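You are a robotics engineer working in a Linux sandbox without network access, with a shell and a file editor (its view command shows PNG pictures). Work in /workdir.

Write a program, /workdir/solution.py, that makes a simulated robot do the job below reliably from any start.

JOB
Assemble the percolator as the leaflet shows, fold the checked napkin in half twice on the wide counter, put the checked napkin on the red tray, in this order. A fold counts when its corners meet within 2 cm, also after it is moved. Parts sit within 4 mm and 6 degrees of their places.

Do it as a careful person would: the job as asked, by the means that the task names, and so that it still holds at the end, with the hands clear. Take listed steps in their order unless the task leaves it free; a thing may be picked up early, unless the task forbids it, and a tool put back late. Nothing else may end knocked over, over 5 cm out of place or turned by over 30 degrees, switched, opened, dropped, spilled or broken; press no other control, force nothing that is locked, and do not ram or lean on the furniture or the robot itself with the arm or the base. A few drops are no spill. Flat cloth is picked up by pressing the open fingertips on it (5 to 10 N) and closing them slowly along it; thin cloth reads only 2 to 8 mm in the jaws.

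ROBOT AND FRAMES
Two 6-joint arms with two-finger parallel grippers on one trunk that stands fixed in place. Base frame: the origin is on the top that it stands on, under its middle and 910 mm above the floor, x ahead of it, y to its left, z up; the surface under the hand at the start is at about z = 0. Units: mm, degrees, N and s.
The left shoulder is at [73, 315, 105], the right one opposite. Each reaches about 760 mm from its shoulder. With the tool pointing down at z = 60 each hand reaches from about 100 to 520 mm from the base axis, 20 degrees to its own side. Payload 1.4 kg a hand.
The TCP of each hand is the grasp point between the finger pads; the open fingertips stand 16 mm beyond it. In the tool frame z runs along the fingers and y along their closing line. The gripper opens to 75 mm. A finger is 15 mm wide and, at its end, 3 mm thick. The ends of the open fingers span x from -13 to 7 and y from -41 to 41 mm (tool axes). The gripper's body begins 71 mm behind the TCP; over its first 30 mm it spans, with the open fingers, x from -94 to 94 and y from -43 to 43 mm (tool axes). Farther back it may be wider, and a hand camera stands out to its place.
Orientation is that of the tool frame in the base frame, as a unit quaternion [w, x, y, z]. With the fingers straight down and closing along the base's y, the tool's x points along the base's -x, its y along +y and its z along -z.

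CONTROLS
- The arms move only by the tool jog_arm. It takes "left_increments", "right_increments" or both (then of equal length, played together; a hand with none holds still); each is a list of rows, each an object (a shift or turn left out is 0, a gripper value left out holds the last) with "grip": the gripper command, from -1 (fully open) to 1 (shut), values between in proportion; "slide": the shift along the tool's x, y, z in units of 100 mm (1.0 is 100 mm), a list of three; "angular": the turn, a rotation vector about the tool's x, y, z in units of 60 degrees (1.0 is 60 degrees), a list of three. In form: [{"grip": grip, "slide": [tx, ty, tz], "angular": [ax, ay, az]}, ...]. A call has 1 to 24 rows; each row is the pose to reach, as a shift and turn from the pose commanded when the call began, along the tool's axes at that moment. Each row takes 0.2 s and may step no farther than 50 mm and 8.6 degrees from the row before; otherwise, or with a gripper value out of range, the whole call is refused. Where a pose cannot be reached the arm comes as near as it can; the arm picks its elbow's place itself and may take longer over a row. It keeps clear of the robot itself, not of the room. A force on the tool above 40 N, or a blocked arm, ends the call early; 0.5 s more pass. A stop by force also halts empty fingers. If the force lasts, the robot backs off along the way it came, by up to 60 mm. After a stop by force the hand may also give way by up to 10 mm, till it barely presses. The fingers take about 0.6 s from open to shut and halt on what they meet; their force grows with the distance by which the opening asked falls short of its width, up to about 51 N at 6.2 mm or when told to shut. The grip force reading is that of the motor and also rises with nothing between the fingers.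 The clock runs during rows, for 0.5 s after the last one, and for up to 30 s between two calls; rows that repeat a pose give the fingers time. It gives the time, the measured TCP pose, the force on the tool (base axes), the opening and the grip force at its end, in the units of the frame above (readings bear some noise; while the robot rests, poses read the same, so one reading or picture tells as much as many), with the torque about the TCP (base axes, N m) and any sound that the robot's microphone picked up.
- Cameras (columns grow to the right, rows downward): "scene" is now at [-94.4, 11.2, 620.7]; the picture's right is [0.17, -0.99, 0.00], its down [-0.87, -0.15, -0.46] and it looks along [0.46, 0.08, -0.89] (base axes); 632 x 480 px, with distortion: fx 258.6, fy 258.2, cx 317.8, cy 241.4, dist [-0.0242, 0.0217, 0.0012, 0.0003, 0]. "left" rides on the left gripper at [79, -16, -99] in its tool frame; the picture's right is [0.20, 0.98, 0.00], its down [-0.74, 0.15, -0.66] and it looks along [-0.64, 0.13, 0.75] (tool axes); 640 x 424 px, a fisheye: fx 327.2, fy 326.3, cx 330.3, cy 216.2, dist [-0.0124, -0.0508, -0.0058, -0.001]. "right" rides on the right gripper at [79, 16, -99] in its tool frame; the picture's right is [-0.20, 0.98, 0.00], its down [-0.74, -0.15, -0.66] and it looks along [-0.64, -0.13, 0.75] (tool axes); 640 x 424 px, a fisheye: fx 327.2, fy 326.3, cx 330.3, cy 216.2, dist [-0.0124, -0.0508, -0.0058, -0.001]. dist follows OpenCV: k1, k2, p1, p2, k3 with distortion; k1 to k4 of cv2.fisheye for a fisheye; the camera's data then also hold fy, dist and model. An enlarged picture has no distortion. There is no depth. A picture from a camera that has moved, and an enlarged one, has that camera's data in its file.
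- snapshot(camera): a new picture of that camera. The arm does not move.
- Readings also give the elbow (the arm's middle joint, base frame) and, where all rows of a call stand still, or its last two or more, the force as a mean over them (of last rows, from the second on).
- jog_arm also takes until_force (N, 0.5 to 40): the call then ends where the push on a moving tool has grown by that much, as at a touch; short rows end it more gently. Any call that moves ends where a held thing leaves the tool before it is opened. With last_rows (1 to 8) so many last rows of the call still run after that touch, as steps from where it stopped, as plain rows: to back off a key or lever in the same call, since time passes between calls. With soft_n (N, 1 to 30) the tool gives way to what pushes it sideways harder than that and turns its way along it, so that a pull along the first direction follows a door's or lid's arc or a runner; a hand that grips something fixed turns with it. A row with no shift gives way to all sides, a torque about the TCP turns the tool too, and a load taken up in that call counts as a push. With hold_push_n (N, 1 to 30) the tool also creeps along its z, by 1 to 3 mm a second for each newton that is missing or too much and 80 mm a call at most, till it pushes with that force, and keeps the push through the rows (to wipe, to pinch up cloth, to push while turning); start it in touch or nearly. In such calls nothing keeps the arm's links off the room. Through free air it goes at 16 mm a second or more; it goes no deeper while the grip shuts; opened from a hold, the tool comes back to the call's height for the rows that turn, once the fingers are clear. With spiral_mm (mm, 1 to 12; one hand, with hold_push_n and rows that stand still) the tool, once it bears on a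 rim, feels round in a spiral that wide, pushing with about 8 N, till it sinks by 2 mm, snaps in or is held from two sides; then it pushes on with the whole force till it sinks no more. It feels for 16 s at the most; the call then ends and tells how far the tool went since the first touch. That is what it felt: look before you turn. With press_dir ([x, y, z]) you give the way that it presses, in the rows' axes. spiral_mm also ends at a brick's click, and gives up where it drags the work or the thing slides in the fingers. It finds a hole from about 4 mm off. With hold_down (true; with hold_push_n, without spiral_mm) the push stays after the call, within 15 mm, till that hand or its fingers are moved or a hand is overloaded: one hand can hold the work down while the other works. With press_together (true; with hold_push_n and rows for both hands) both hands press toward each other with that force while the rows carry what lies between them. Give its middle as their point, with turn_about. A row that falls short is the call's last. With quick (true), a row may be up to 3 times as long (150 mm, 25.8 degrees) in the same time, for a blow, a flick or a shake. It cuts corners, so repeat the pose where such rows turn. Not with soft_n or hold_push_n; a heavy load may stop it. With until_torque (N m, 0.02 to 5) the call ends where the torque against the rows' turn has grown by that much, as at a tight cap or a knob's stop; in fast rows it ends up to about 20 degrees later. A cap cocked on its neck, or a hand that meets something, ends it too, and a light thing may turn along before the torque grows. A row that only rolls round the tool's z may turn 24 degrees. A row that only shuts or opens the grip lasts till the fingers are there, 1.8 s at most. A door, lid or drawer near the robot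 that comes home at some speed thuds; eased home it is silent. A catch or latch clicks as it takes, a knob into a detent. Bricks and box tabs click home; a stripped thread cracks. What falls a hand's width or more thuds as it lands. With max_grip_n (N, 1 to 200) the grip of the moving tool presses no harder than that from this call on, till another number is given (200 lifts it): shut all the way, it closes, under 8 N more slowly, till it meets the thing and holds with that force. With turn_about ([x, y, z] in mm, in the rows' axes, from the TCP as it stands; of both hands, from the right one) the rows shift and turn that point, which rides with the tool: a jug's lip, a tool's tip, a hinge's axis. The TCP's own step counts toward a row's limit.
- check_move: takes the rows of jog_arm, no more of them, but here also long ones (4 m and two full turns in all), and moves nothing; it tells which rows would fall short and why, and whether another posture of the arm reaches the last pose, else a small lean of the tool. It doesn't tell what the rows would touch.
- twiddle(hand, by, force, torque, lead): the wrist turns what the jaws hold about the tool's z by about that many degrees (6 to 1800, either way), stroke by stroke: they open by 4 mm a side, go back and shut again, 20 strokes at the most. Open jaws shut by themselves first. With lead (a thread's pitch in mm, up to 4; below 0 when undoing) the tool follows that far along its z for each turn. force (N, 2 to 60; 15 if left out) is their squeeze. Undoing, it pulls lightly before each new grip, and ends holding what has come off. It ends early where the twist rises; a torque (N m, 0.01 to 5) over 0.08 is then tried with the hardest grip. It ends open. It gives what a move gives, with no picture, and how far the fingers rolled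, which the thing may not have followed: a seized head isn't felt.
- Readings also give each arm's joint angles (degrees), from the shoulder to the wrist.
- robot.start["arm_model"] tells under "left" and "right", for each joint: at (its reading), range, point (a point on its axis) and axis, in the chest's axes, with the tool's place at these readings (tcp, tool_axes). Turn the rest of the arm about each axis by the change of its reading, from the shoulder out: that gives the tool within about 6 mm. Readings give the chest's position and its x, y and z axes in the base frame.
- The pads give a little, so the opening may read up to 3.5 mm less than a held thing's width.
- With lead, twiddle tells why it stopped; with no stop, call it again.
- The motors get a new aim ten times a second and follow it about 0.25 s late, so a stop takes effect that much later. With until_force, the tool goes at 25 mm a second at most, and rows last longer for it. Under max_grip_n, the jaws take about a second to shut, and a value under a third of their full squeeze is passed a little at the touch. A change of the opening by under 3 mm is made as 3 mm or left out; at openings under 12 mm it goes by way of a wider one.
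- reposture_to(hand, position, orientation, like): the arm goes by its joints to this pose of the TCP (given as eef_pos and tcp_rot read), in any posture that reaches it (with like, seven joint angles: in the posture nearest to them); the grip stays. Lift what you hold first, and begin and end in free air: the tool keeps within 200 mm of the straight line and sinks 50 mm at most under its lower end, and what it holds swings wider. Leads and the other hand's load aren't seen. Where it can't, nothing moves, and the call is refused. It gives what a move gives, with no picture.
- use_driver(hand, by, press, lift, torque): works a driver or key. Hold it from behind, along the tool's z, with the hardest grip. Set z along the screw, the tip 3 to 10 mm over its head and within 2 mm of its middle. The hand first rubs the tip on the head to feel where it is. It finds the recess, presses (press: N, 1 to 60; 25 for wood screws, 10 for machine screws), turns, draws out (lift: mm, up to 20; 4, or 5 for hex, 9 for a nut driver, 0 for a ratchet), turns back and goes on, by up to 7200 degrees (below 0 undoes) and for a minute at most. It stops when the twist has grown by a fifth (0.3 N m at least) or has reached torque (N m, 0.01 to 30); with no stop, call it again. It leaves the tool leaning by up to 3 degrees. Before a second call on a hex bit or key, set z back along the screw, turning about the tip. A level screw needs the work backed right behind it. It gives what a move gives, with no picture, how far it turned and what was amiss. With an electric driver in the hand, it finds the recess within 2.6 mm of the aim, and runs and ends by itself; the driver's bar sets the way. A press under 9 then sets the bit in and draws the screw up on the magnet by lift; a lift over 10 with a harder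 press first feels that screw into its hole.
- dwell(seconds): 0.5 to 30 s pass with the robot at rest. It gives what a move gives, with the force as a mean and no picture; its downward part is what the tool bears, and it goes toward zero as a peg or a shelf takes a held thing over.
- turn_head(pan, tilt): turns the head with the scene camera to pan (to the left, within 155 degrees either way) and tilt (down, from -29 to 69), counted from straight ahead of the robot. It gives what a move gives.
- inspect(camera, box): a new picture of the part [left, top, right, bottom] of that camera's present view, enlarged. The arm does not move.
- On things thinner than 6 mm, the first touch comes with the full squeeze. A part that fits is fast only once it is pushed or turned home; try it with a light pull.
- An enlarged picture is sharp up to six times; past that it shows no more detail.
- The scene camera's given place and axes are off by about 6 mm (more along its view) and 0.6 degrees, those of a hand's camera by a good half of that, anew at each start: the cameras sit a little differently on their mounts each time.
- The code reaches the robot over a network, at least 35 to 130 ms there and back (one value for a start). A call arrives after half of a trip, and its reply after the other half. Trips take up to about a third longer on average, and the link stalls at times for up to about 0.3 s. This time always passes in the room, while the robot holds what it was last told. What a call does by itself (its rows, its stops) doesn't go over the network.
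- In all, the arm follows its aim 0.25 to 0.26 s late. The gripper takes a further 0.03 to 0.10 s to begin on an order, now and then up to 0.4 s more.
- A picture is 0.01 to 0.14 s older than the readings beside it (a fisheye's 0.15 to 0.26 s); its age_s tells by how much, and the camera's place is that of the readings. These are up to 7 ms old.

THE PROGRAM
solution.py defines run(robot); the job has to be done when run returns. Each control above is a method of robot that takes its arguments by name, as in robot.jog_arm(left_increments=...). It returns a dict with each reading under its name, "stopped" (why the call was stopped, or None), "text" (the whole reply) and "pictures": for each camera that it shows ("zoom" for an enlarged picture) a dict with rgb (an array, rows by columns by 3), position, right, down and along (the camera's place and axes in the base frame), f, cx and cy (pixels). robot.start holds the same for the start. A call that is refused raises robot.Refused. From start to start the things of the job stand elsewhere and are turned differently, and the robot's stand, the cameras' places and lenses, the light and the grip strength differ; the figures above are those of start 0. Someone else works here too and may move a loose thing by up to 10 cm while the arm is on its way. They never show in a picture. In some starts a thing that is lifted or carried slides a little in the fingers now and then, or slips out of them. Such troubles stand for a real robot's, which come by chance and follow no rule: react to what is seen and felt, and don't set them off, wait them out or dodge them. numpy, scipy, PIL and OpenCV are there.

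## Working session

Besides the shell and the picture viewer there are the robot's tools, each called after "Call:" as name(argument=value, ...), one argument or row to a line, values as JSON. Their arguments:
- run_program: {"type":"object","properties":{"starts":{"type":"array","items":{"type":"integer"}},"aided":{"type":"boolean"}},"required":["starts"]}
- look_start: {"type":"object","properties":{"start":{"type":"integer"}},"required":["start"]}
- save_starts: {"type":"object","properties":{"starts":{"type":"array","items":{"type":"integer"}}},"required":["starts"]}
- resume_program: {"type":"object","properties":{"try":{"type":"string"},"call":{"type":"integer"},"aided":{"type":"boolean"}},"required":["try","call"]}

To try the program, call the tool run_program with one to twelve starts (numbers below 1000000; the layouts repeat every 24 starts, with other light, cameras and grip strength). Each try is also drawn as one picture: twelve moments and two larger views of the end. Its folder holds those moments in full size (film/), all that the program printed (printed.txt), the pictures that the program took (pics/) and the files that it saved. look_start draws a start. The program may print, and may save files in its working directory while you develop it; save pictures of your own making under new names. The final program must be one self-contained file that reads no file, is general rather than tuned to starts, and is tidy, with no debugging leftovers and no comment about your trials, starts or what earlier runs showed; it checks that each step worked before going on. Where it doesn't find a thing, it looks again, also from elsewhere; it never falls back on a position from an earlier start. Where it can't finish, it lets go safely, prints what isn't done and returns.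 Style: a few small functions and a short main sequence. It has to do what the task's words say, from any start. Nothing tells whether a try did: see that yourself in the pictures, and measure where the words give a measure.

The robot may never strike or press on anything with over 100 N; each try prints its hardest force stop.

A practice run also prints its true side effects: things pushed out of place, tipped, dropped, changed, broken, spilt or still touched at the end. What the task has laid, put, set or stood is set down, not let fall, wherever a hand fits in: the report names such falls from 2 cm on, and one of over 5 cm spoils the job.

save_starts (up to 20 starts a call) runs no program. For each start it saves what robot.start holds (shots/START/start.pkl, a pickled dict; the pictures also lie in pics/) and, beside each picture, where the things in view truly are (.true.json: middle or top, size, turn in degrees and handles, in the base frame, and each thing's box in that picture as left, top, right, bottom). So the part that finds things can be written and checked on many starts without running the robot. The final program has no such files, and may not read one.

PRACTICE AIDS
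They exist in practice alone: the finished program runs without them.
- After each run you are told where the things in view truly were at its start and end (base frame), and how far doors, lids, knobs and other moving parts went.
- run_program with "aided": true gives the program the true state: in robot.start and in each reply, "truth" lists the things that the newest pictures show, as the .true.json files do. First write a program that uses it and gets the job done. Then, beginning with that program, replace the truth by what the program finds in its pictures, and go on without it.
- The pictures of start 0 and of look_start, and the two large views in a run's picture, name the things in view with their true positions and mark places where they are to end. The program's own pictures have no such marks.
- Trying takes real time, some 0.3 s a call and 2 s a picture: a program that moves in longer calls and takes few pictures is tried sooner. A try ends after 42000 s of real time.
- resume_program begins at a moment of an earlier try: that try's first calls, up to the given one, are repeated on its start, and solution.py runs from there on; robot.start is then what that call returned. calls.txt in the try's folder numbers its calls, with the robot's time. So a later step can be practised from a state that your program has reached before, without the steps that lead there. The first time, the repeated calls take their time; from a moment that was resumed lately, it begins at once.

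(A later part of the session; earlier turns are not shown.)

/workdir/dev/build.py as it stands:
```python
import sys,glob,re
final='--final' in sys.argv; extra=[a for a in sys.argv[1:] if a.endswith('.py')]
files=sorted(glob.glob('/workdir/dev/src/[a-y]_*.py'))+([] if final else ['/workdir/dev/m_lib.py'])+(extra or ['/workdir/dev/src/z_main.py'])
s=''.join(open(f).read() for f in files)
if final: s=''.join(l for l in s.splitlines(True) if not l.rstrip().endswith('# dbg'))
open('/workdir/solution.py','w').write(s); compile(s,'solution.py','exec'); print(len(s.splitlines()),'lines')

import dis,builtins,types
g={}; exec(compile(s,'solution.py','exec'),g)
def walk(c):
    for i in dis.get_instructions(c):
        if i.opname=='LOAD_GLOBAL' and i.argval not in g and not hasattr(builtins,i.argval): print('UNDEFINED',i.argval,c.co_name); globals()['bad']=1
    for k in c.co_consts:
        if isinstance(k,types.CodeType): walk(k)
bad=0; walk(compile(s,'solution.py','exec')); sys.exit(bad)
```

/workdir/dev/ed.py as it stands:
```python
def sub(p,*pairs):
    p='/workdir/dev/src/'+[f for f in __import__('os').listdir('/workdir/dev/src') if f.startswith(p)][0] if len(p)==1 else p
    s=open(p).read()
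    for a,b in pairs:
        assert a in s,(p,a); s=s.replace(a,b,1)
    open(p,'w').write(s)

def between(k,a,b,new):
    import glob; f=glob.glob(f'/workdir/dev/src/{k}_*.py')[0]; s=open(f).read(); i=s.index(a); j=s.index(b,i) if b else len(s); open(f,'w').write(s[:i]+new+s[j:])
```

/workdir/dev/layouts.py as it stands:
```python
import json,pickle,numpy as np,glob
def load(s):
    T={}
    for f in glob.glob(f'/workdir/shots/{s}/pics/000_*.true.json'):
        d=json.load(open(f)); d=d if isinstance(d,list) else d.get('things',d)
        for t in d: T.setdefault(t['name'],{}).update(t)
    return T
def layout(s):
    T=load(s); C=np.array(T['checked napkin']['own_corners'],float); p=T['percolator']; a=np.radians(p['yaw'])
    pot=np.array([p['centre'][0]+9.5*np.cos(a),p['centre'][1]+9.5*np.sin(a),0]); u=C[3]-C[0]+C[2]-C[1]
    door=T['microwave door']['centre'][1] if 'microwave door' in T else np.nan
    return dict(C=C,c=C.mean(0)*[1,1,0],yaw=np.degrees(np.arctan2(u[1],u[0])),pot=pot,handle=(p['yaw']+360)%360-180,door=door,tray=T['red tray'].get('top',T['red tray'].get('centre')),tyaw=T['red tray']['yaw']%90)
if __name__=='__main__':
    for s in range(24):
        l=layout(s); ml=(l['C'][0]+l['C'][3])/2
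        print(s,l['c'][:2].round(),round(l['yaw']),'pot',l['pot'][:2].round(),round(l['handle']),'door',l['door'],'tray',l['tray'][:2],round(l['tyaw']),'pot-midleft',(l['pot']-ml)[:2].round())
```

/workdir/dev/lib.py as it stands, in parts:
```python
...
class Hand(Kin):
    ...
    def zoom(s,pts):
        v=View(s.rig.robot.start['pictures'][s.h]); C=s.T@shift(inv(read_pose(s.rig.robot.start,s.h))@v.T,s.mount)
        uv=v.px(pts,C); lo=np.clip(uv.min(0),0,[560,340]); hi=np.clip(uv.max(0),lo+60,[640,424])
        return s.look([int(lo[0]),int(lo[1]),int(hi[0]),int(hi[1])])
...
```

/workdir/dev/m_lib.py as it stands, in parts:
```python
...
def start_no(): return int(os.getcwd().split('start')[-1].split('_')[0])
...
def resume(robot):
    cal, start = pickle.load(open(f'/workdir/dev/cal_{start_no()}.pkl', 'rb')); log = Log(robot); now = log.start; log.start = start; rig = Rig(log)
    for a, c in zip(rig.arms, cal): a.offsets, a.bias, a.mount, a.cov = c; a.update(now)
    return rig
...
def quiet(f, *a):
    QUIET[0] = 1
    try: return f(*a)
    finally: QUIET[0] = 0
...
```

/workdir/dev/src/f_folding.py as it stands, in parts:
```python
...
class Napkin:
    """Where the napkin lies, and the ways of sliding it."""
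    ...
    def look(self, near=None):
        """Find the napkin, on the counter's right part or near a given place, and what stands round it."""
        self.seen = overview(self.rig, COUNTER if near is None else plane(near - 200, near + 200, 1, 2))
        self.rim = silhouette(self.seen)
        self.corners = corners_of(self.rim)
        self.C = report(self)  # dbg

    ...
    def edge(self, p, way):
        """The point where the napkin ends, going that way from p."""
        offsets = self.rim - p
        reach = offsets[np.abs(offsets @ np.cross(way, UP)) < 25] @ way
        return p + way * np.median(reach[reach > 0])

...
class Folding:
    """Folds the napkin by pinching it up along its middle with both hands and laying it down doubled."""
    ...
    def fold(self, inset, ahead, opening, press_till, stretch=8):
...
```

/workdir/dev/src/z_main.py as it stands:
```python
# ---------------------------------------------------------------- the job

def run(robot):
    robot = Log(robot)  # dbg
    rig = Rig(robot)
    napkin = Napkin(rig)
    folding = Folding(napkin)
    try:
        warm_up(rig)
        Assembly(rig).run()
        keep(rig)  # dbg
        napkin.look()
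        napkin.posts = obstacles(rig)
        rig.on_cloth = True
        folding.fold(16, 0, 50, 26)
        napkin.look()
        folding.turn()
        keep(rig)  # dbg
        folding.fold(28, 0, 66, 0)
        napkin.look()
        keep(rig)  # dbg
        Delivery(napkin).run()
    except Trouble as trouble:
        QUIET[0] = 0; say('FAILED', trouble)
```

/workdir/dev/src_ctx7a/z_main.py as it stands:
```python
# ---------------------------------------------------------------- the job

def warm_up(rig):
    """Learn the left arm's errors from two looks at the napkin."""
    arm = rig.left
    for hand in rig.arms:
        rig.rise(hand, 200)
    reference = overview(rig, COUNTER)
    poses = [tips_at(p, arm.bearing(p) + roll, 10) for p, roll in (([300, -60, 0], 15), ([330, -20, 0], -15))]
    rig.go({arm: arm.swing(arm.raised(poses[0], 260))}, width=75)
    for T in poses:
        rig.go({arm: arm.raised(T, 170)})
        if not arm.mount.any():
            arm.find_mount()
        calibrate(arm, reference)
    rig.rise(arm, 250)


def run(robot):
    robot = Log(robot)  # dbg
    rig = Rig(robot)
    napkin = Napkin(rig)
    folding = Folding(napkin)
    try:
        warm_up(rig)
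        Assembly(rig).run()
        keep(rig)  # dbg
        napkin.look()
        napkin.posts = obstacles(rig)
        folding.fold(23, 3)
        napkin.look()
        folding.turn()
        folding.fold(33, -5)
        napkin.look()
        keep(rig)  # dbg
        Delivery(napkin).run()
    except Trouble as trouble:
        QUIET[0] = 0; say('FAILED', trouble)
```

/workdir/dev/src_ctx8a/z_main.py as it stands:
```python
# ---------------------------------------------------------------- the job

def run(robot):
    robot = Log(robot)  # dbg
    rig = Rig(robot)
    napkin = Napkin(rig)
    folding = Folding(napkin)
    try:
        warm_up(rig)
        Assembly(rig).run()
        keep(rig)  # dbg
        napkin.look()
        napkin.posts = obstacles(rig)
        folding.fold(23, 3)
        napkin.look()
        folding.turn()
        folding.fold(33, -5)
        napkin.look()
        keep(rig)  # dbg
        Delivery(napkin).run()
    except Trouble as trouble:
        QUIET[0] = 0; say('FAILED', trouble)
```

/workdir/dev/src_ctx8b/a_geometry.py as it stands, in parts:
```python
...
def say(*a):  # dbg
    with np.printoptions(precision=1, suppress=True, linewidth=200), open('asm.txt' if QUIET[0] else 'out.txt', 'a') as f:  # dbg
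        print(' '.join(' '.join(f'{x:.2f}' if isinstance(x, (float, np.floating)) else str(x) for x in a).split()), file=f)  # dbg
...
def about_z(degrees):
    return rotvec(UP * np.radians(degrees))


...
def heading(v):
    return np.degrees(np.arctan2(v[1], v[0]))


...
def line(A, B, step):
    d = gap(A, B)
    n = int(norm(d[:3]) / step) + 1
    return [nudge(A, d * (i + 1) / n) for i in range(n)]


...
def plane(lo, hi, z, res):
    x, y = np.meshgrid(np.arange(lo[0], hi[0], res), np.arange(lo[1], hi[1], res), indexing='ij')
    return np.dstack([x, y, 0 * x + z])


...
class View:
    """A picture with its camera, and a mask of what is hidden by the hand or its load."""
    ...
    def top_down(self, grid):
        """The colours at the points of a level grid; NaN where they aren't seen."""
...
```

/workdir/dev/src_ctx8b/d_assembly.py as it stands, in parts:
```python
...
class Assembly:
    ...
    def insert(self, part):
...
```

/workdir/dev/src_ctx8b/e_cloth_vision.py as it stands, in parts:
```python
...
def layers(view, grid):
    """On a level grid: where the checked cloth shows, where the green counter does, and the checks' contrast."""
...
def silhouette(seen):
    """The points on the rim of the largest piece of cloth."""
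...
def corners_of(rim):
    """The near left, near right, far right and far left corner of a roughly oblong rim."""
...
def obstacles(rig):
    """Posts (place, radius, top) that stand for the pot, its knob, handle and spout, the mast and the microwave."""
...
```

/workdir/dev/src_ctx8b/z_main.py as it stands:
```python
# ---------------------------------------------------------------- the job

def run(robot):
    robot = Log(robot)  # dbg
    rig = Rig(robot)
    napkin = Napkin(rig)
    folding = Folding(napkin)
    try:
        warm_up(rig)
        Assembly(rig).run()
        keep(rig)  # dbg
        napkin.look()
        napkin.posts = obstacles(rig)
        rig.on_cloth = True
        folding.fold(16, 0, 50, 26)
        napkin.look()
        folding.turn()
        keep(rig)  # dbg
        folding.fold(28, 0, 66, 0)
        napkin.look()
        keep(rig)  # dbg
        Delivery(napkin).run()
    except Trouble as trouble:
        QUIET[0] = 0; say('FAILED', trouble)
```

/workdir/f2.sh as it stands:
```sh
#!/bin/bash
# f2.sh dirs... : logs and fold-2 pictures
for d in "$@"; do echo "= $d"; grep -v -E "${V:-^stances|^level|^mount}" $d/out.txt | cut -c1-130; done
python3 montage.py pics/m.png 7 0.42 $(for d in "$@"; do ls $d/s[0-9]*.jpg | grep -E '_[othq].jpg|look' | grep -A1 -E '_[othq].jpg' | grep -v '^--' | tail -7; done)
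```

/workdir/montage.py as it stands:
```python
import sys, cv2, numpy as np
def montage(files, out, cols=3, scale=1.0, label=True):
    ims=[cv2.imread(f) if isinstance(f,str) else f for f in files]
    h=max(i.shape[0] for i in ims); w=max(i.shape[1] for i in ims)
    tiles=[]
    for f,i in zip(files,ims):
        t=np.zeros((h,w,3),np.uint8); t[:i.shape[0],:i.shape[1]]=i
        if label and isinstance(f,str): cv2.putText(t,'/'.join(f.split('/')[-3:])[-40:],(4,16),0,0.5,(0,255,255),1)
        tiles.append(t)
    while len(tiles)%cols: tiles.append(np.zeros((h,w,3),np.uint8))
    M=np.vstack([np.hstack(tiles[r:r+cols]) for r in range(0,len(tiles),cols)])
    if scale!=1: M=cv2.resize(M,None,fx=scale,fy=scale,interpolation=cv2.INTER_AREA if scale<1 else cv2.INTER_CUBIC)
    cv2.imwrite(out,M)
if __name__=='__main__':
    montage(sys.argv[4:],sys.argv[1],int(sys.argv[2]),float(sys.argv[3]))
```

```bash
cd /workdir && cp -r dev/src dev/src_ctx9a && cat > dev/m_k6.py <<'E'
def run(robot):
    global PRESS
    rig = resume(robot); rig.on_cloth = True; napkin = Napkin(rig); quiet(napkin.look); napkin.posts = obstacles(rig)
    PRESS = {3: 9, 29: 14, 42: 14}[start_no()]
    try: Folding(napkin).fold(*{3: (28, 8, 75, 0), 29: (28, 8, 75, 0), 42: (22, 8, 72, 0)}[start_no()]); napkin.look()
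    except Trouble as t: say('FAILED', t)
E
python3 dev/build.py dev/m_k6.py; ls -d runs/058*
```

```text
1385 lines
runs/058_start29
runs/058_start3
runs/058_start42
```

Call:
resume_program(
  try="058_start3",
  call=244,
  aided=true,
)

```text
start 3: the program ran to its end; ended at 386 s after 43 calls; force stops 0; side effects: none; picture: runs/064_start3/film.png
truly, at the start (base frame, mm): percolator middle [441.0, 120.0, 58.0], turned -131.0 degrees; pump stem middle [281.0, 349.0, 56.0], turned -178.0 degrees; coil spring middle [343.0, 408.0, 12.0], turned -178.0 degrees; coffee strainer middle [407.0, 349.0, 22.0], turned -178.0 degrees; spreader disc middle [402.0, 480.0, 10.0], turned -178.0 degrees; percolator lid middle [278.0, 467.0, 24.0], turned -178.0 degrees; checked napkin middle [392.0, -166.0, 0.0], its own corners [[164.0, -63.0, 1.0], [288.0, -384.0, 1.0], [609.0, -266.0, 1.0], [486.0, 54.0, 1.0]], 100% lying open; wide counter top [400.0, 70.0, 0.0], turned -90.0 degrees; red tray top [339.0, 412.0, 4.0], turned -178.0 degrees; red tray middle [339.0, 412.0, 6.0], turned -178.0 degrees; microwave door middle [481.0, -493.0, 144.0], turned to 0.0 degrees (shut 0.0, open 100.0); microwave time dial middle [236.0, -468.0, 149.0], turned to 0.0 degrees (shut 0.0, open 330.0); microwave stop button middle [258.0, -477.0, 47.0], slid to -0.0 (shut 0.0, open 2.0); microwave start button middle [214.0, -477.0, 47.0], slid to -0.0 (shut 0.0, open 2.0); orange t-shirt middle [195.0, 794.0, 2.0], its own corners (two of the hem, then the upper outer ends) [[362.0, 1025.0, 2.0], [29.0, 1025.0, 2.0], [-57.0, 679.0, 3.0], [447.0, 679.0, 3.0]], the middle of its top edge [195.0, 591.0, 2.0], 100% lying open; microwave turntable middle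 [472.0, -663.0, 49.0], turned to 0.0 degrees (shut 0.0, open 90.0)
truly, at the end (base frame, mm): percolator middle [440.0, 120.0, 58.0], turned -132.0 degrees; percolator lid middle [434.0, 113.0, 129.0], turned 121.0 degrees; checked napkin middle [333.0, -197.0, 3.0], its own corners [[448.0, -127.0, 1.0], [411.0, -124.0, 3.0], [403.0, -114.0, 4.0], [418.0, -124.0, 1.0]], 30% lying open; wide counter top [400.0, 70.0, 0.0], turned -90.0 degrees; red tray top [339.0, 412.0, 4.0], turned -178.0 degrees; microwave time dial middle [236.0, -468.0, 149.0], turned to 0.0 degrees (shut 0.0, open 330.0); microwave door middle [481.0, -493.0, 144.0], turned to 0.0 degrees (shut 0.0, open 100.0); microwave stop button middle [258.0, -477.0, 47.0], slid to -0.0 (shut 0.0, open 2.0); microwave start button middle [214.0, -477.0, 47.0], slid to -0.0 (shut 0.0, open 2.0); red tray middle [339.0, 412.0, 6.0], turned -178.0 degrees; glass dish middle [425.0, -678.0, 296.0], turned 180.0 degrees
truly, parts that move: microwave door turns from 0 (shut) to 100 (open) degrees: 0 at the start, 0 to 0 on the way, 0 at the end; microwave time dial turns from 0 (shut) to 330 (open) degrees: 0 at the start, 0 to 0 on the way, 0 at the end; microwave stop button slides from 0 (shut) to 2 (open) mm: -0 at the start, -0 to -0 on the way, -0 at the end; microwave start button slides from 0 (shut) to 2 (open) mm: -0 at the start, -0 to -0 on the way, -0 at the end; microwave turntable turns from 0 (shut) to 90 (open) degrees: 0 at the start, 0 to 0 on the way, 0 at the end; toaster cancel button slides from 0 (shut) to 2 (open) mm: -0 at the start, -0 to -0 on the way, -0 at the end
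```

Call:
resume_program(
  try="058_start29",
  call=285,
  aided=true,
)

```text
start 29: the program ran to its end; ended at 418 s after 50 calls; force stops 0; side effects: none; picture: runs/065_start29/film.png
truly, at the start (base frame, mm): percolator middle [386.0, 98.0, 58.0], turned -168.0 degrees; pump stem middle [278.0, 461.0, 56.0], turned 86.0 degrees; coil spring middle [329.0, 393.0, 12.0], turned 86.0 degrees; coffee strainer middle [263.0, 336.0, 22.0], turned 86.0 degrees; spreader disc middle [394.0, 326.0, 10.0], turned 86.0 degrees; percolator lid middle [395.0, 450.0, 24.0], turned 86.0 degrees; checked napkin middle [353.0, -197.0, 0.0], its own corners [[136.0, -73.0, 1.0], [228.0, -403.0, 1.0], [560.0, -318.0, 1.0], [468.0, 12.0, 1.0]], 100% lying open; wide counter top [400.0, 70.0, 0.0], turned -90.0 degrees; red tray top [333.0, 397.0, 4.0], turned 86.0 degrees; red tray middle [333.0, 397.0, 6.0], turned 86.0 degrees; microwave door middle [481.0, -493.0, 144.0], turned to 0.0 degrees (shut 0.0, open 100.0); microwave time dial middle [236.0, -468.0, 149.0], turned to 0.0 degrees (shut 0.0, open 330.0); microwave stop button middle [258.0, -477.0, 47.0], slid to -0.0 (shut 0.0, open 2.0); orange t-shirt middle [195.0, 794.0, 2.0], its own corners (two of the hem, then the upper outer ends) [[362.0, 1025.0, 2.0], [29.0, 1025.0, 2.0], [-57.0, 679.0, 3.0], [447.0, 679.0, 3.0]], the middle of its top edge [195.0, 591.0, 2.0], 100% lying open; microwave start button middle [214.0, -477.0, 47.0], slid to -0.0 (shut 0.0, open 2.0); microwave turntable middle [472.0, -663.0, 49.0], turned to 0.0 degrees (shut 0.0, open 90.0)
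truly, at the end (base frame, mm): percolator middle [386.0, 99.0, 58.0], turned -169.0 degrees; percolator lid middle [376.0, 97.0, 129.0], turned 29.0 degrees; checked napkin middle [334.0, -215.0, 9.0], its own corners [[440.0, -151.0, 1.0], [417.0, -149.0, 11.0], [388.0, -151.0, 5.0], [398.0, -143.0, 1.0]], 25% lying open; red tray top [333.0, 397.0, 4.0], turned 86.0 degrees; microwave time dial middle [236.0, -468.0, 149.0], turned to 0.0 degrees (shut 0.0, open 330.0); microwave door middle [481.0, -493.0, 144.0], turned to 0.0 degrees (shut 0.0, open 100.0); microwave stop button middle [258.0, -477.0, 47.0], slid to -0.0 (shut 0.0, open 2.0); red tray middle [333.0, 397.0, 6.0], turned 86.0 degrees; microwave start button middle [214.0, -477.0, 47.0], slid to -0.0 (shut 0.0, open 2.0); glass dish middle [425.0, -678.0, 296.0], turned 180.0 degrees
truly, parts that move: microwave door turns from 0 (shut) to 100 (open) degrees: 0 at the start, 0 to 0 on the way, 0 at the end; microwave time dial turns from 0 (shut) to 330 (open) degrees: 0 at the start, 0 to 0 on the way, 0 at the end; microwave stop button slides from 0 (shut) to 2 (open) mm: -0 at the start, -0 to -0 on the way, -0 at the end; microwave start button slides from 0 (shut) to 2 (open) mm: -0 at the start, -0 to -0 on the way, -0 at the end; microwave turntable turns from 0 (shut) to 90 (open) degrees: 0 at the start, 0 to 0 on the way, 0 at the end; toaster cancel button slides from 0 (shut) to 2 (open) mm: -0 at the start, -0 to -0 on the way, -0 at the end; toaster browning dial turns from 0 (shut) to 250 (open) degrees: 100 at the start, 100 to 100 on the way, 100 at the end
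```

```bash
cd /workdir && V='^mount' ./f2.sh runs/064* runs/065*
```

```text
= runs/064_start3
stances [25. -1. 0.] [25. -1. 0.] 32.83
NOTE stopped in row 2 (left hand): the held thing left the tool; the commanded pose is now the measured one []
level [-19 -20 -18 0 0 -14 -12 0 0 0] [19 20 0 0 0 10 0 0]
pinch 10.10 3.80
tent 123-168 126-152 z 28 40 # 34
hung [[-6,-4,-181],[1,-2,-141],[3,8,-130],[-9,4,-161]] 182
laid [ 419. -123.] [[28,-4],[-9,-2],[-18,8],[-2,-2]] [ 277. -132. 22.] [ 283. -248. 17.]
look [ 349. -198.] -6 [182. 165.] gaps 37 47 30 13 7 18 [[28,-2],[-9,-3],[-18,6],[-2,-2]] z 23 # 43
= runs/065_start29
stances [30. -1. 0.] [20. -1. 0.] 29.24
NOTE stopped in row 4 (left hand): the held thing left the tool; the commanded pose is now the measured one []
level [-38 -36 0 -32 0 -25 -16 -32 0 -17 -14 0 0] [-24 47 0 23 0 38 21 0 24 13 0 0]
pinch 9.60 2.90
tent 137-165 137-145 z 32 24 # 41
hung [[-20,-9,-177],[18,-16,-149],[21,-22,-121],[-8,0,-156]] 178
laid [ 424. -148.] [[16,-1],[9,-3],[-20,-1],[-6,6]] [ 270. -138. 22.] [ 296. -241. 17.]
look [ 346. -231.] -4 [156. 167.] gaps 25 52 43 30 22 13 [[29,0],[6,0],[-22,-4],[-13,5]] z 43 # 50
```

View /workdir/pics/m.png

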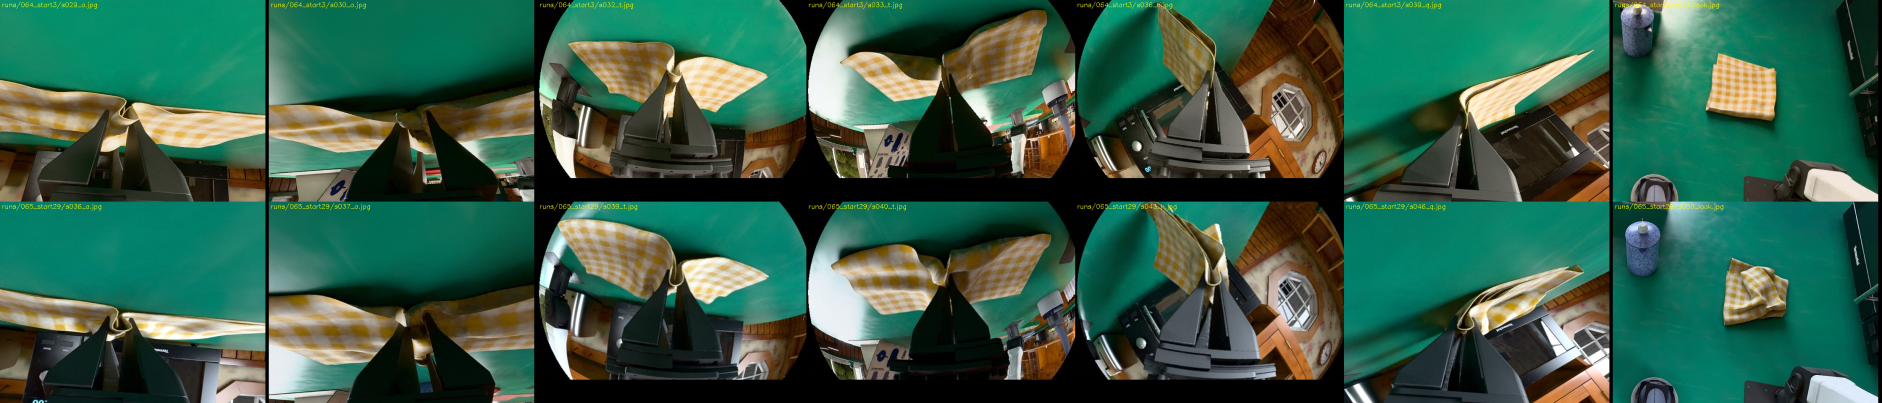

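```bash
cd /workdir && cat crop.py && python3 - <<'E'
import cv2,numpy as np
rows=[]
for d,o,t,h in (('runs/064_start3','s029_o','s032_t','s036_h'),('runs/065_start29','s036_o','s039_t','s043_h')):
    a=cv2.imread(f'{d}/{o}.jpg'); b=cv2.imread(f'{d}/{t}.jpg'); c=cv2.imread(f'{d}/{h}.jpg')
    rows.append(np.hstack([cv2.resize(a[190:370,200:400],(556,500),interpolation=cv2.INTER_CUBIC),cv2.resize(b[100:235,250:400],(556,500),interpolation=cv2.INTER_CUBIC),cv2.resize(c[100:235,250:400],(556,500),interpolation=cv2.INTER_CUBIC)]))
cv2.imwrite('pics/m.png',np.vstack(rows))
E
```

```text
import sys,cv2,numpy as np
cols=int(sys.argv[1]); sc=float(sys.argv[2]); ims=[]
for f in sys.argv[3:]:
    im=cv2.imread(f)[150:400,150:480].astype(np.float32); im=255*(im/np.percentile(im,99)).clip(0,1)**.7
    im=cv2.resize(im.astype(np.uint8),None,fx=sc,fy=sc); cv2.putText(im,f[5:].replace('start',''),(2,12),0,.4,(0,255,255),1); ims.append(im)
while len(ims)%cols: ims.append(ims[0]*0)
cv2.imwrite('pics/m.png',np.vstack([np.hstack(ims[i:i+cols]) for i in range(0,len(ims),cols)]))
```

View /workdir/pics/m.png

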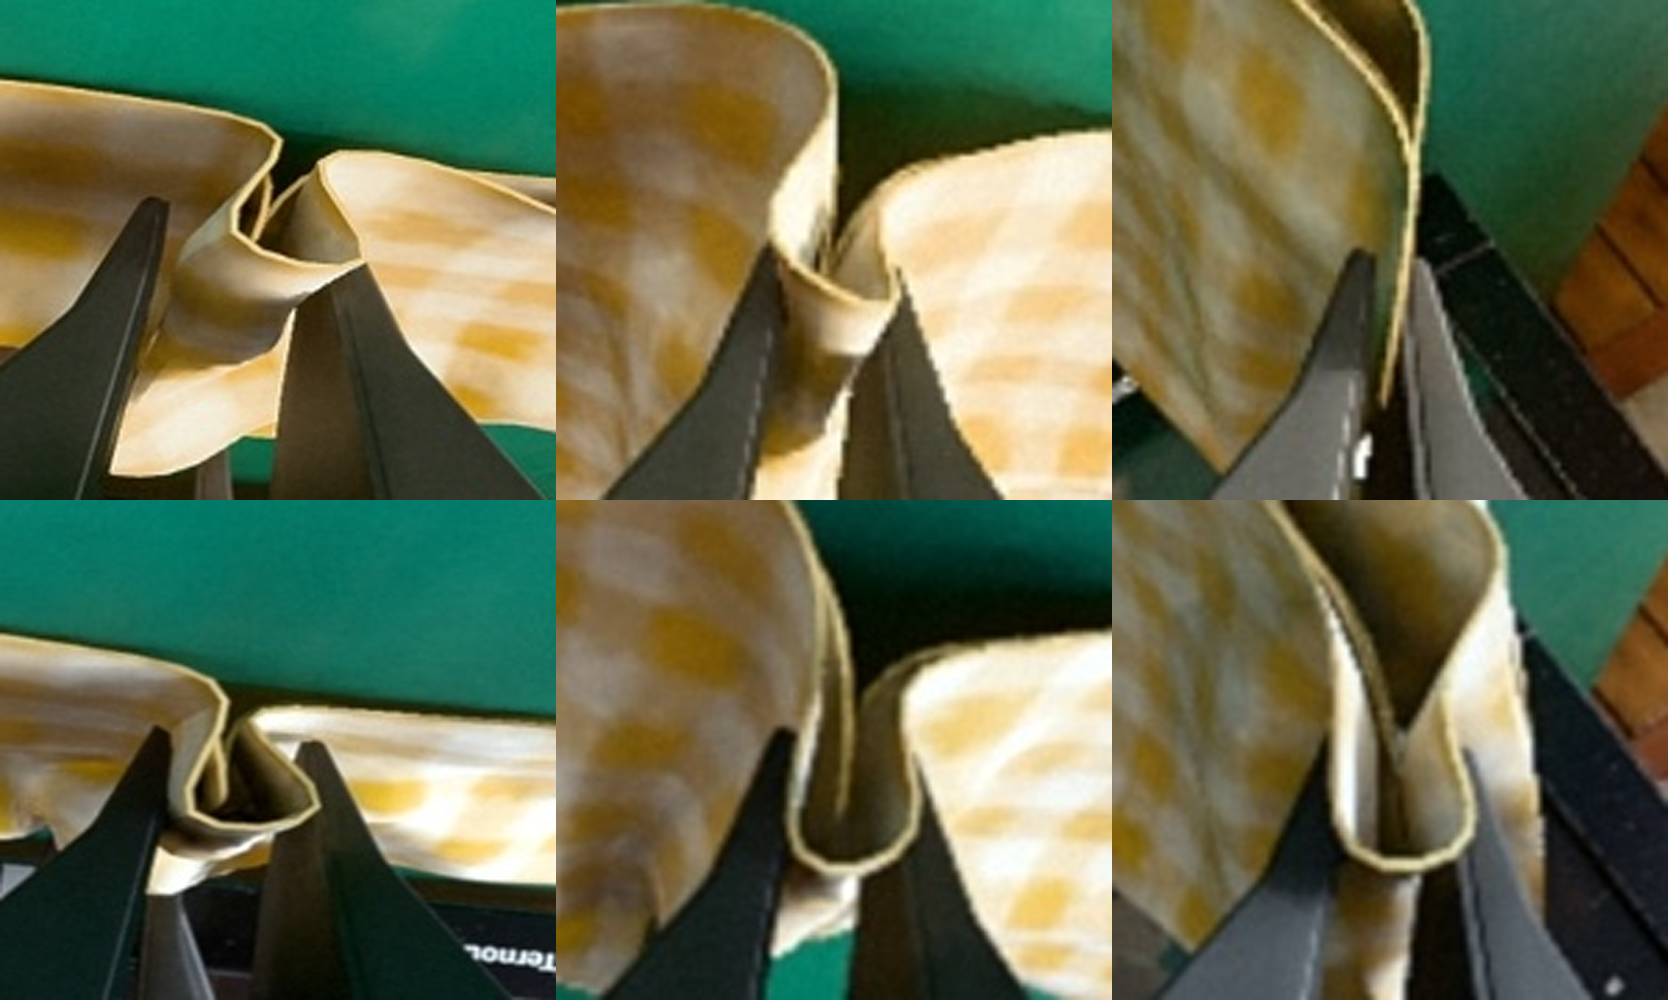

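```bash
cd /workdir && ls runs/055_start29 | head -60 | tr '\n' ' '; ls runs/055_start29/pics | head -40 | tr '\n' ' '; for d in runs/055_start*; do echo $d; grep -E '^look|^pinch|^tent' $d/out.txt | cut -c1-140; done; cat dev/off.py | head -40
```

```text
asm.txt calls.txt f001_pot.jpg film film.png out.txt pics printed.txt s004_look.jpg s013_look.jpg s044_o.jpg s045_o.jpg s050_p.jpg s051_p.jpg s055_h.jpg s056_h.jpg s062_look.jpg s089_look.jpg s108_o.jpg s109_o.jpg s114_p.jpg s115_p.jpg s119_h.jpg s120_h.jpg s126_look.jpg solution.py 000_left.json 000_left.png 000_right.json 000_right.png 000_scene.json 000_scene.png 005_zoom.json 005_zoom.png 008_left.json 008_left.png 009_left.json 009_left.png 012_left.json 012_left.png 016_zoom.json 016_zoom.png 017_zoom.json 017_zoom.png 018_zoom.json 018_zoom.png 022_right.json 022_right.png 023_left.json 023_left.png 024_right.json 024_right.png 026_left.json 026_left.png 027_right.json 027_right.png 053_zoom.json 053_zoom.png 054_zoom.json 054_zoom.png 060_zoom.json 060_zoom.png 061_zoom.json 061_zoom.png 063_zoom.json 063_zoom.png runs/055_start17
pinch 2.00 2.00
look [ 346. -188.] 4 [164. 348.] gaps 7 2 [[1,-1],[-6,-4]] z 17 # 50
look [ 330. -195.] -9 [343. 171.] gaps 7 3 [[2,2],[4,-5]] z 17 # 88
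look [ 328. -196.] -4 [343. 170.] gaps 7 2 [[1,2],[3,-6]] z 18 # 120
pinch 2.00 1.60
look [ 359. -217.] 9 [174. 207.] gaps 156 88 77 15 [[102,-118],[-13,-7]] z 35 # 152
runs/055_start29
pinch 1.70 1.70
look [ 350. -195.] 4 [168. 344.] gaps 9 5 [[-2,-5],[-6,-7]] z 17 # 62
look [ 332. -202.] -8 [336. 169.] gaps 9 5 [[4,-2],[7,-5]] z 17 # 89
pinch 2.30 2.00
look [ 338. -227.] -3 [173. 169.] gaps 8 1 18 7 14 18 [[5,4],[2,-3],[5,3],[-12,-4]] z 25 # 126
runs/055_start3
pinch 1.80 1.80
look [ 342. -178.] 3 [170. 340.] gaps 9 9 [[-7,-6],[-6,-6]] z 16 # 54
look [ 328. -192.] -7 [334. 168.] gaps 9 8 [[5,-6],[7,-5]] z 17 # 90
pinch 1.80 8.80
look [ 350. -226.] -14 [153. 198.] gaps 101 58 54 151 148 5 [[-14,-10],[58,-81],[-21,48],[-23,43]] z 41 # 122
runs/055_start42
pinch 1.70 1.70
look [ 350. -234.] 4 [161. 345.] gaps 10 7 [[1,-7],[2,-10]] z 17 # 52
look [ 332. -246.] -8 [343. 168.] gaps 11 7 [[7,1],[11,3]] z 17 # 94
pinch 1.90 1.70
look [ 366. -268.] -5 [176. 204.] gaps 132 136 54 187 150 83 [[-43,-38],[85,-71],[-5,93],[-37,16]] z 46 # 133
import sys,pickle,types,importlib.util; sys.path.insert(0,'/workdir/dev')
import numpy as np
from layouts import layout
spec=importlib.util.spec_from_file_location('S','/workdir/solution.py'); S=importlib.util.module_from_spec(spec); spec.loader.exec_module(S)
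def rig(s): return S.Rig(types.SimpleNamespace(start=pickle.load(open(f'/workdir/shots/{s}/start.pkl','rb'))))
```

```bash
cd /workdir && python3 - <<'E'
import sys,json; sys.path.insert(0,'dev')
from off import *
import cv2,glob
def load(f):
    j=json.load(open(f[:-4]+'.json')); j['rgb']=cv2.imread(f)[...,::-1]; return S.View(j)
fs=sorted(glob.glob('runs/055_start29/pics/*zoom.png')); print([f[-12:-9] for f in fs])
v=load('runs/055_start29/pics/016_zoom.png')
def ortho(v,c,yaw,h=190,w=190,res=.5):
    g=S.plane((-h,-w),(h,w),1,res)@S.about_z(yaw).T+[c[0],c[1],0]
    return np.nan_to_num(v.top_down(g))[::-1,::-1,::-1].astype(np.uint8)
seen=S.layers(v,S.COUNTER); C=S.corners_of(S.silhouette(seen)); yaw=S.heading(C[2]+C[3]-C[0]-C[1])
a=np.ascontiguousarray(ortho(v,C.mean(0),yaw))
cv2.line(a,(380,0),(380,760),(255,0,0),1); cv2.line(a,(0,380),(760,380),(255,0,0),1); cv2.rectangle(a,(37,37),(723,723),(0,0,255),1)
cv2.imwrite('pics/m.png',a)
E
```

```text
['005', '016', '017', '018', '053', '054', '060', '061', '063', '076', '108', '130', '131', '137', '138', '139', '152']
```

View /workdir/pics/m.png

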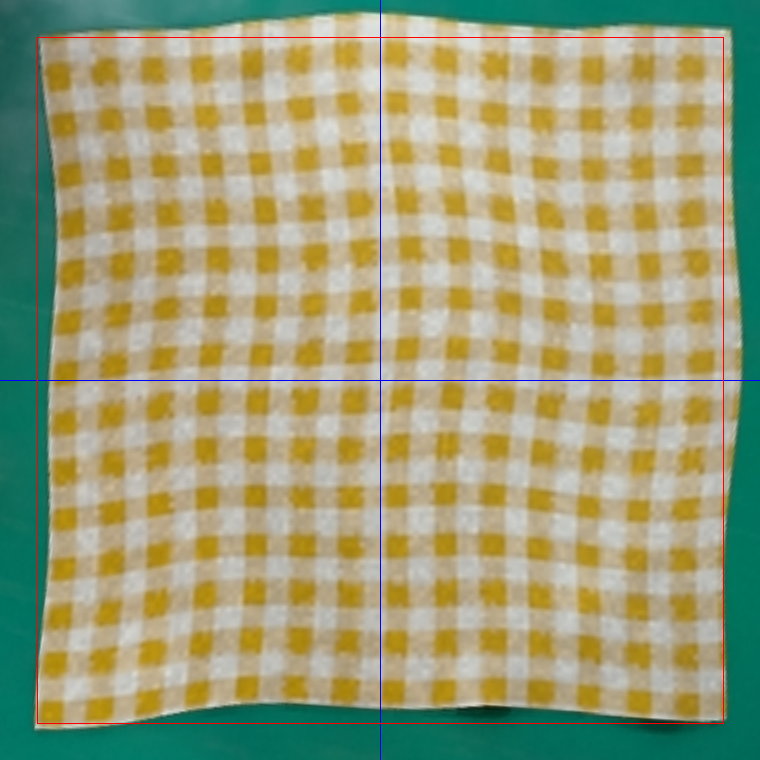

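```bash
cd /workdir && python3 - <<'E'
import sys; sys.path.insert(0,'dev')
from ed import sub
sub('f',("return {arm: napkin.edge(middle, across * arm.sign) - across * arm.sign * inset for arm in self.rig.arms}",
"return {arm: napkin.edge(middle, across * arm.sign) - across * arm.sign * inset\n                for arm, inset in zip(self.rig.arms, insets)}"),
("def grips(self, inset, ahead)","def grips(self, insets, ahead)"),
("def fold(self, inset, ahead","def fold(self, insets, ahead"),("self.grips(inset, ahead)","self.grips(insets, ahead)"))
sub('z',("fold(16, 0","fold((16, 16), 0"),("fold(28, 0, 66, 0)","fold((42, 26), 10, 50, 26)"))
E
cat > dev/m_k6.py <<'E'
def run(robot):
    rig = resume(robot); rig.on_cloth = True; napkin = Napkin(rig); quiet(napkin.look); napkin.posts = obstacles(rig)
    try: Folding(napkin).fold(*{3: ((42, 26), 10, 50, 26), 29: ((42, 26), 10, 50, 0), 42: ((42, 26), 10, 56, 26)}[start_no()]); napkin.look()
    except Trouble as t: say('FAILED', t)
E
python3 dev/build.py dev/m_k6.py
```

```text
1384 lines
```

Call:
resume_program(
  try="058_start3",
  call=244,
  aided=true,
)

```text
start 3: the program ran to its end; ended at 328 s after 10 calls; force stops 0; side effects: none; picture: runs/066_start3/film.png
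truly, at the start (base frame, mm): percolator middle [441.0, 120.0, 58.0], turned -131.0 degrees; pump stem middle [281.0, 349.0, 56.0], turned -178.0 degrees; coil spring middle [343.0, 408.0, 12.0], turned -178.0 degrees; coffee strainer middle [407.0, 349.0, 22.0], turned -178.0 degrees; spreader disc middle [402.0, 480.0, 10.0], turned -178.0 degrees; percolator lid middle [278.0, 467.0, 24.0], turned -178.0 degrees; checked napkin middle [392.0, -166.0, 0.0], its own corners [[164.0, -63.0, 1.0], [288.0, -384.0, 1.0], [609.0, -266.0, 1.0], [486.0, 54.0, 1.0]], 100% lying open; wide counter top [400.0, 70.0, 0.0], turned -90.0 degrees; red tray top [339.0, 412.0, 4.0], turned -178.0 degrees; red tray middle [339.0, 412.0, 6.0], turned -178.0 degrees; microwave door middle [481.0, -493.0, 144.0], turned to 0.0 degrees (shut 0.0, open 100.0); microwave time dial middle [236.0, -468.0, 149.0], turned to 0.0 degrees (shut 0.0, open 330.0); microwave stop button middle [258.0, -477.0, 47.0], slid to -0.0 (shut 0.0, open 2.0); microwave start button middle [214.0, -477.0, 47.0], slid to -0.0 (shut 0.0, open 2.0); orange t-shirt middle [195.0, 794.0, 2.0], its own corners (two of the hem, then the upper outer ends) [[362.0, 1025.0, 2.0], [29.0, 1025.0, 2.0], [-57.0, 679.0, 3.0], [447.0, 679.0, 3.0]], the middle of its top edge [195.0, 591.0, 2.0], 100% lying open; microwave turntable middle [472.0, -663.0, 49.0], turned to 0.0 degrees (shut 0.0, open 90.0)
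truly, at the end (base frame, mm): percolator middle [440.0, 120.0, 58.0], turned -132.0 degrees; checked napkin middle [318.0, -190.0, 2.0], its own corners [[141.0, -107.0, 1.0], [483.0, -107.0, 1.0], [489.0, -114.0, 1.0], [150.0, -113.0, 2.0]], 52% lying open; wide counter top [400.0, 70.0, 0.0], turned -90.0 degrees; red tray top [339.0, 412.0, 4.0], turned -178.0 degrees; microwave stop button middle [258.0, -477.0, 47.0], slid to -0.0 (shut 0.0, open 2.0); microwave start button middle [214.0, -477.0, 47.0], slid to -0.0 (shut 0.0, open 2.0); microwave time dial middle [236.0, -468.0, 149.0], turned to 0.0 degrees (shut 0.0, open 330.0); microwave door middle [481.0, -493.0, 144.0], turned to 0.0 degrees (shut 0.0, open 100.0); toaster cancel button middle [-10.0, -495.0, 38.0], slid to -0.0 (shut 0.0, open 2.0); microwave turntable middle [472.0, -663.0, 49.0], turned to 0.0 degrees (shut 0.0, open 90.0)
truly, parts that move: microwave door turns from 0 (shut) to 100 (open) degrees: 0 at the start, 0 to 0 on the way, 0 at the end; microwave time dial turns from 0 (shut) to 330 (open) degrees: 0 at the start, 0 to 0 on the way, 0 at the end; microwave stop button slides from 0 (shut) to 2 (open) mm: -0 at the start, -0 to -0 on the way, -0 at the end; microwave start button slides from 0 (shut) to 2 (open) mm: -0 at the start, -0 to -0 on the way, -0 at the end; microwave turntable turns from 0 (shut) to 90 (open) degrees: 0 at the start, 0 to 0 on the way, 0 at the end; toaster cancel button slides from 0 (shut) to 2 (open) mm: -0 at the start, -0 to -0 on the way, -0 at the end
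```

Call:
resume_program(
  try="058_start29",
  call=285,
  aided=true,
)

```text
start 29: the program ran to its end; ended at 404 s after 40 calls; force stops 0; side effects: none; picture: runs/067_start29/film.png
truly, at the start (base frame, mm): percolator middle [386.0, 98.0, 58.0], turned -168.0 degrees; pump stem middle [278.0, 461.0, 56.0], turned 86.0 degrees; coil spring middle [329.0, 393.0, 12.0], turned 86.0 degrees; coffee strainer middle [263.0, 336.0, 22.0], turned 86.0 degrees; spreader disc middle [394.0, 326.0, 10.0], turned 86.0 degrees; percolator lid middle [395.0, 450.0, 24.0], turned 86.0 degrees; checked napkin middle [353.0, -197.0, 0.0], its own corners [[136.0, -73.0, 1.0], [228.0, -403.0, 1.0], [560.0, -318.0, 1.0], [468.0, 12.0, 1.0]], 100% lying open; wide counter top [400.0, 70.0, 0.0], turned -90.0 degrees; red tray top [333.0, 397.0, 4.0], turned 86.0 degrees; red tray middle [333.0, 397.0, 6.0], turned 86.0 degrees; microwave door middle [481.0, -493.0, 144.0], turned to 0.0 degrees (shut 0.0, open 100.0); microwave time dial middle [236.0, -468.0, 149.0], turned to 0.0 degrees (shut 0.0, open 330.0); microwave stop button middle [258.0, -477.0, 47.0], slid to -0.0 (shut 0.0, open 2.0); orange t-shirt middle [195.0, 794.0, 2.0], its own corners (two of the hem, then the upper outer ends) [[362.0, 1025.0, 2.0], [29.0, 1025.0, 2.0], [-57.0, 679.0, 3.0], [447.0, 679.0, 3.0]], the middle of its top edge [195.0, 591.0, 2.0], 100% lying open; microwave start button middle [214.0, -477.0, 47.0], slid to -0.0 (shut 0.0, open 2.0); microwave turntable middle [472.0, -663.0, 49.0], turned to 0.0 degrees (shut 0.0, open 90.0)
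truly, at the end (base frame, mm): percolator middle [386.0, 99.0, 58.0], turned -169.0 degrees; percolator lid middle [376.0, 97.0, 129.0], turned 29.0 degrees; checked napkin middle [347.0, -192.0, 4.0], its own corners [[445.0, -95.0, 1.0], [408.0, -110.0, 3.0], [401.0, -104.0, 4.0], [420.0, -108.0, 1.0]], 29% lying open; red tray top [333.0, 397.0, 4.0], turned 86.0 degrees; microwave time dial middle [236.0, -468.0, 149.0], turned to 0.0 degrees (shut 0.0, open 330.0); microwave door middle [481.0, -493.0, 144.0], turned to 0.0 degrees (shut 0.0, open 100.0); microwave stop button middle [258.0, -477.0, 47.0], slid to -0.0 (shut 0.0, open 2.0); red tray middle [333.0, 397.0, 6.0], turned 86.0 degrees; microwave start button middle [214.0, -477.0, 47.0], slid to -0.0 (shut 0.0, open 2.0); glass dish middle [425.0, -678.0, 296.0], turned 180.0 degrees
truly, parts that move: microwave door turns from 0 (shut) to 100 (open) degrees: 0 at the start, 0 to 0 on the way, 0 at the end; microwave time dial turns from 0 (shut) to 330 (open) degrees: 0 at the start, 0 to 0 on the way, 0 at the end; microwave stop button slides from 0 (shut) to 2 (open) mm: -0 at the start, -0 to -0 on the way, -0 at the end; microwave start button slides from 0 (shut) to 2 (open) mm: -0 at the start, -0 to -0 on the way, -0 at the end; microwave turntable turns from 0 (shut) to 90 (open) degrees: 0 at the start, 0 to 0 on the way, 0 at the end; toaster cancel button slides from 0 (shut) to 2 (open) mm: -0 at the start, -0 to -0 on the way, -0 at the end; toaster browning dial turns from 0 (shut) to 250 (open) degrees: 100 at the start, 100 to 100 on the way, 100 at the end
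```

```bash
cd /workdir && V='^mount' ./f2.sh runs/066* runs/067*
```

```text
= runs/066_start3
stances [25. -1. 0.] [30. -1. 0.] 28.12
cal r [-0. -0. 0. -0. -0. -0.] 0.76 0.90
FAILED the napkin is not where it was seen
= runs/067_start29
stances [25. -1. 0.] [30. -1. 0.] 23.67
NOTE None ["left hand out of reach, approached as far as the arm can: row 15 (row 15: the arm can't take that pose from this postu
NOTE stopped in row 3 (right hand): the held thing left the tool; the commanded pose is now the measured one []
level [-16 0 -15 -11 -8 0 0] [0 33 24 11 0 0]
pinch 2.30 1.70
tent 135-172 136-147 z 36 41 # 31
hung [[15,46,-176],[15,32,-137],[23,40,-124],[-18,25,-161]] 182
laid [ 417. -105.] [[27,8],[-10,-6],[-18,1],[2,-4]] [ 275. -154. 25.] [ 276. -255. 15.]
look [ 361. -197.] 7 [177. 176.] gaps 40 45 28 9 12 20 [[27,6],[-11,-4],[-17,2],[1,-4]] z 36 # 40
```

```bash
cd /workdir && cat > ridge.py <<'E'
import cv2,numpy as np,sys,glob
rows=[]
def g(im): return (255*(im/max(np.percentile(im,99),1)).clip(0,1)**.75).astype(np.uint8)
for d in sys.argv[1:]:
    f=lambda t,i: cv2.imread(sorted(glob.glob(f'{d}/s*_{t}.jpg'))[i])
    try: ims=[g(f('o',-2)[150:390,170:430]),g(f('t',-2)[70:250,230:425]),g(f('t',-1)[70:250,230:425]),f('h',-1)[0:300,160:485],f('q',-1)[60:480,120:575],f('look',-1)[60:400,130:498]]
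    except Exception as e: print(d,e); continue
    r=np.hstack([cv2.resize(i,(312,288),interpolation=cv2.INTER_CUBIC) for i in ims]); cv2.putText(r,d[5:],(2,14),0,.5,(0,255,255),1); rows.append(r)
cv2.imwrite('pics/m.png',np.vstack(rows))
E
python3 ridge.py runs/067*; grep reach runs/067*/out.txt
```

```text
NOTE None ["left hand out of reach, approached as far as the arm can: row 15 (row 15: the arm can't take that pose from this posture; short by 6.0 mm and 1.0 degrees)"]
```

View /workdir/pics/m.png

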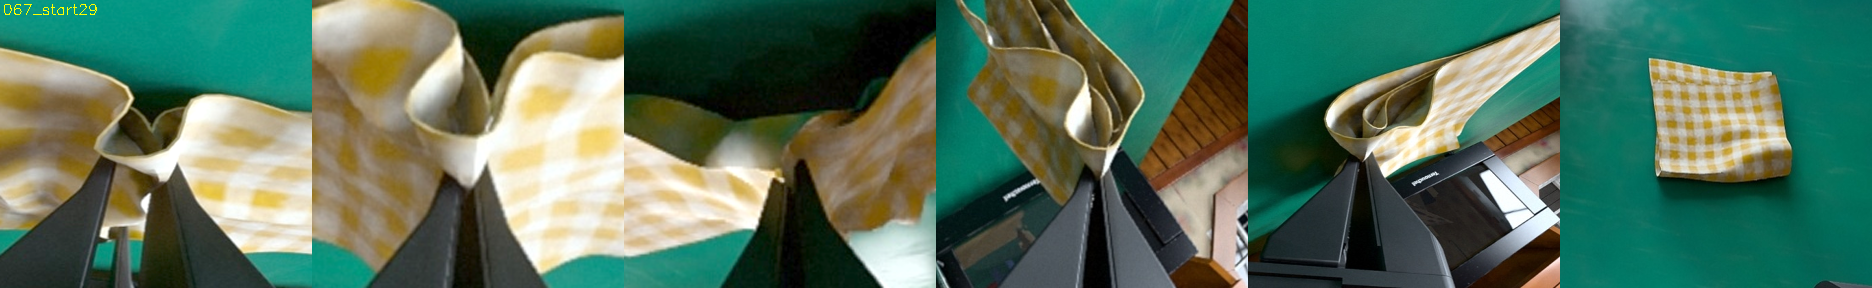

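```bash
cd /workdir && python3 - <<'E'
import sys; sys.path.insert(0,'dev')
from ed import sub
sub('e',("fits = match > 0.8 or match > 0.45 and np.mean((seen.cloth == reference.cloth)[known]) > 0.91","fits = match > 0.65 or match > 0.25 and np.mean((seen.cloth == reference.cloth)[known]) > 0.9"))
E
cat > dev/m_k6.py <<'E'
def run(robot):
    rig = resume(robot); rig.on_cloth = True; napkin = Napkin(rig); quiet(napkin.look); napkin.posts = obstacles(rig)
    try: Folding(napkin).fold(*{3: ((38, 26), 0, 50, 26), 29: ((38, 26), 0, 44, 20), 42: ((38, 26), 0, 50, 0)}[start_no()]); napkin.look()
    except Trouble as t: say('FAILED', t)
E
python3 dev/build.py dev/m_k6.py
```

```text
1384 lines
```

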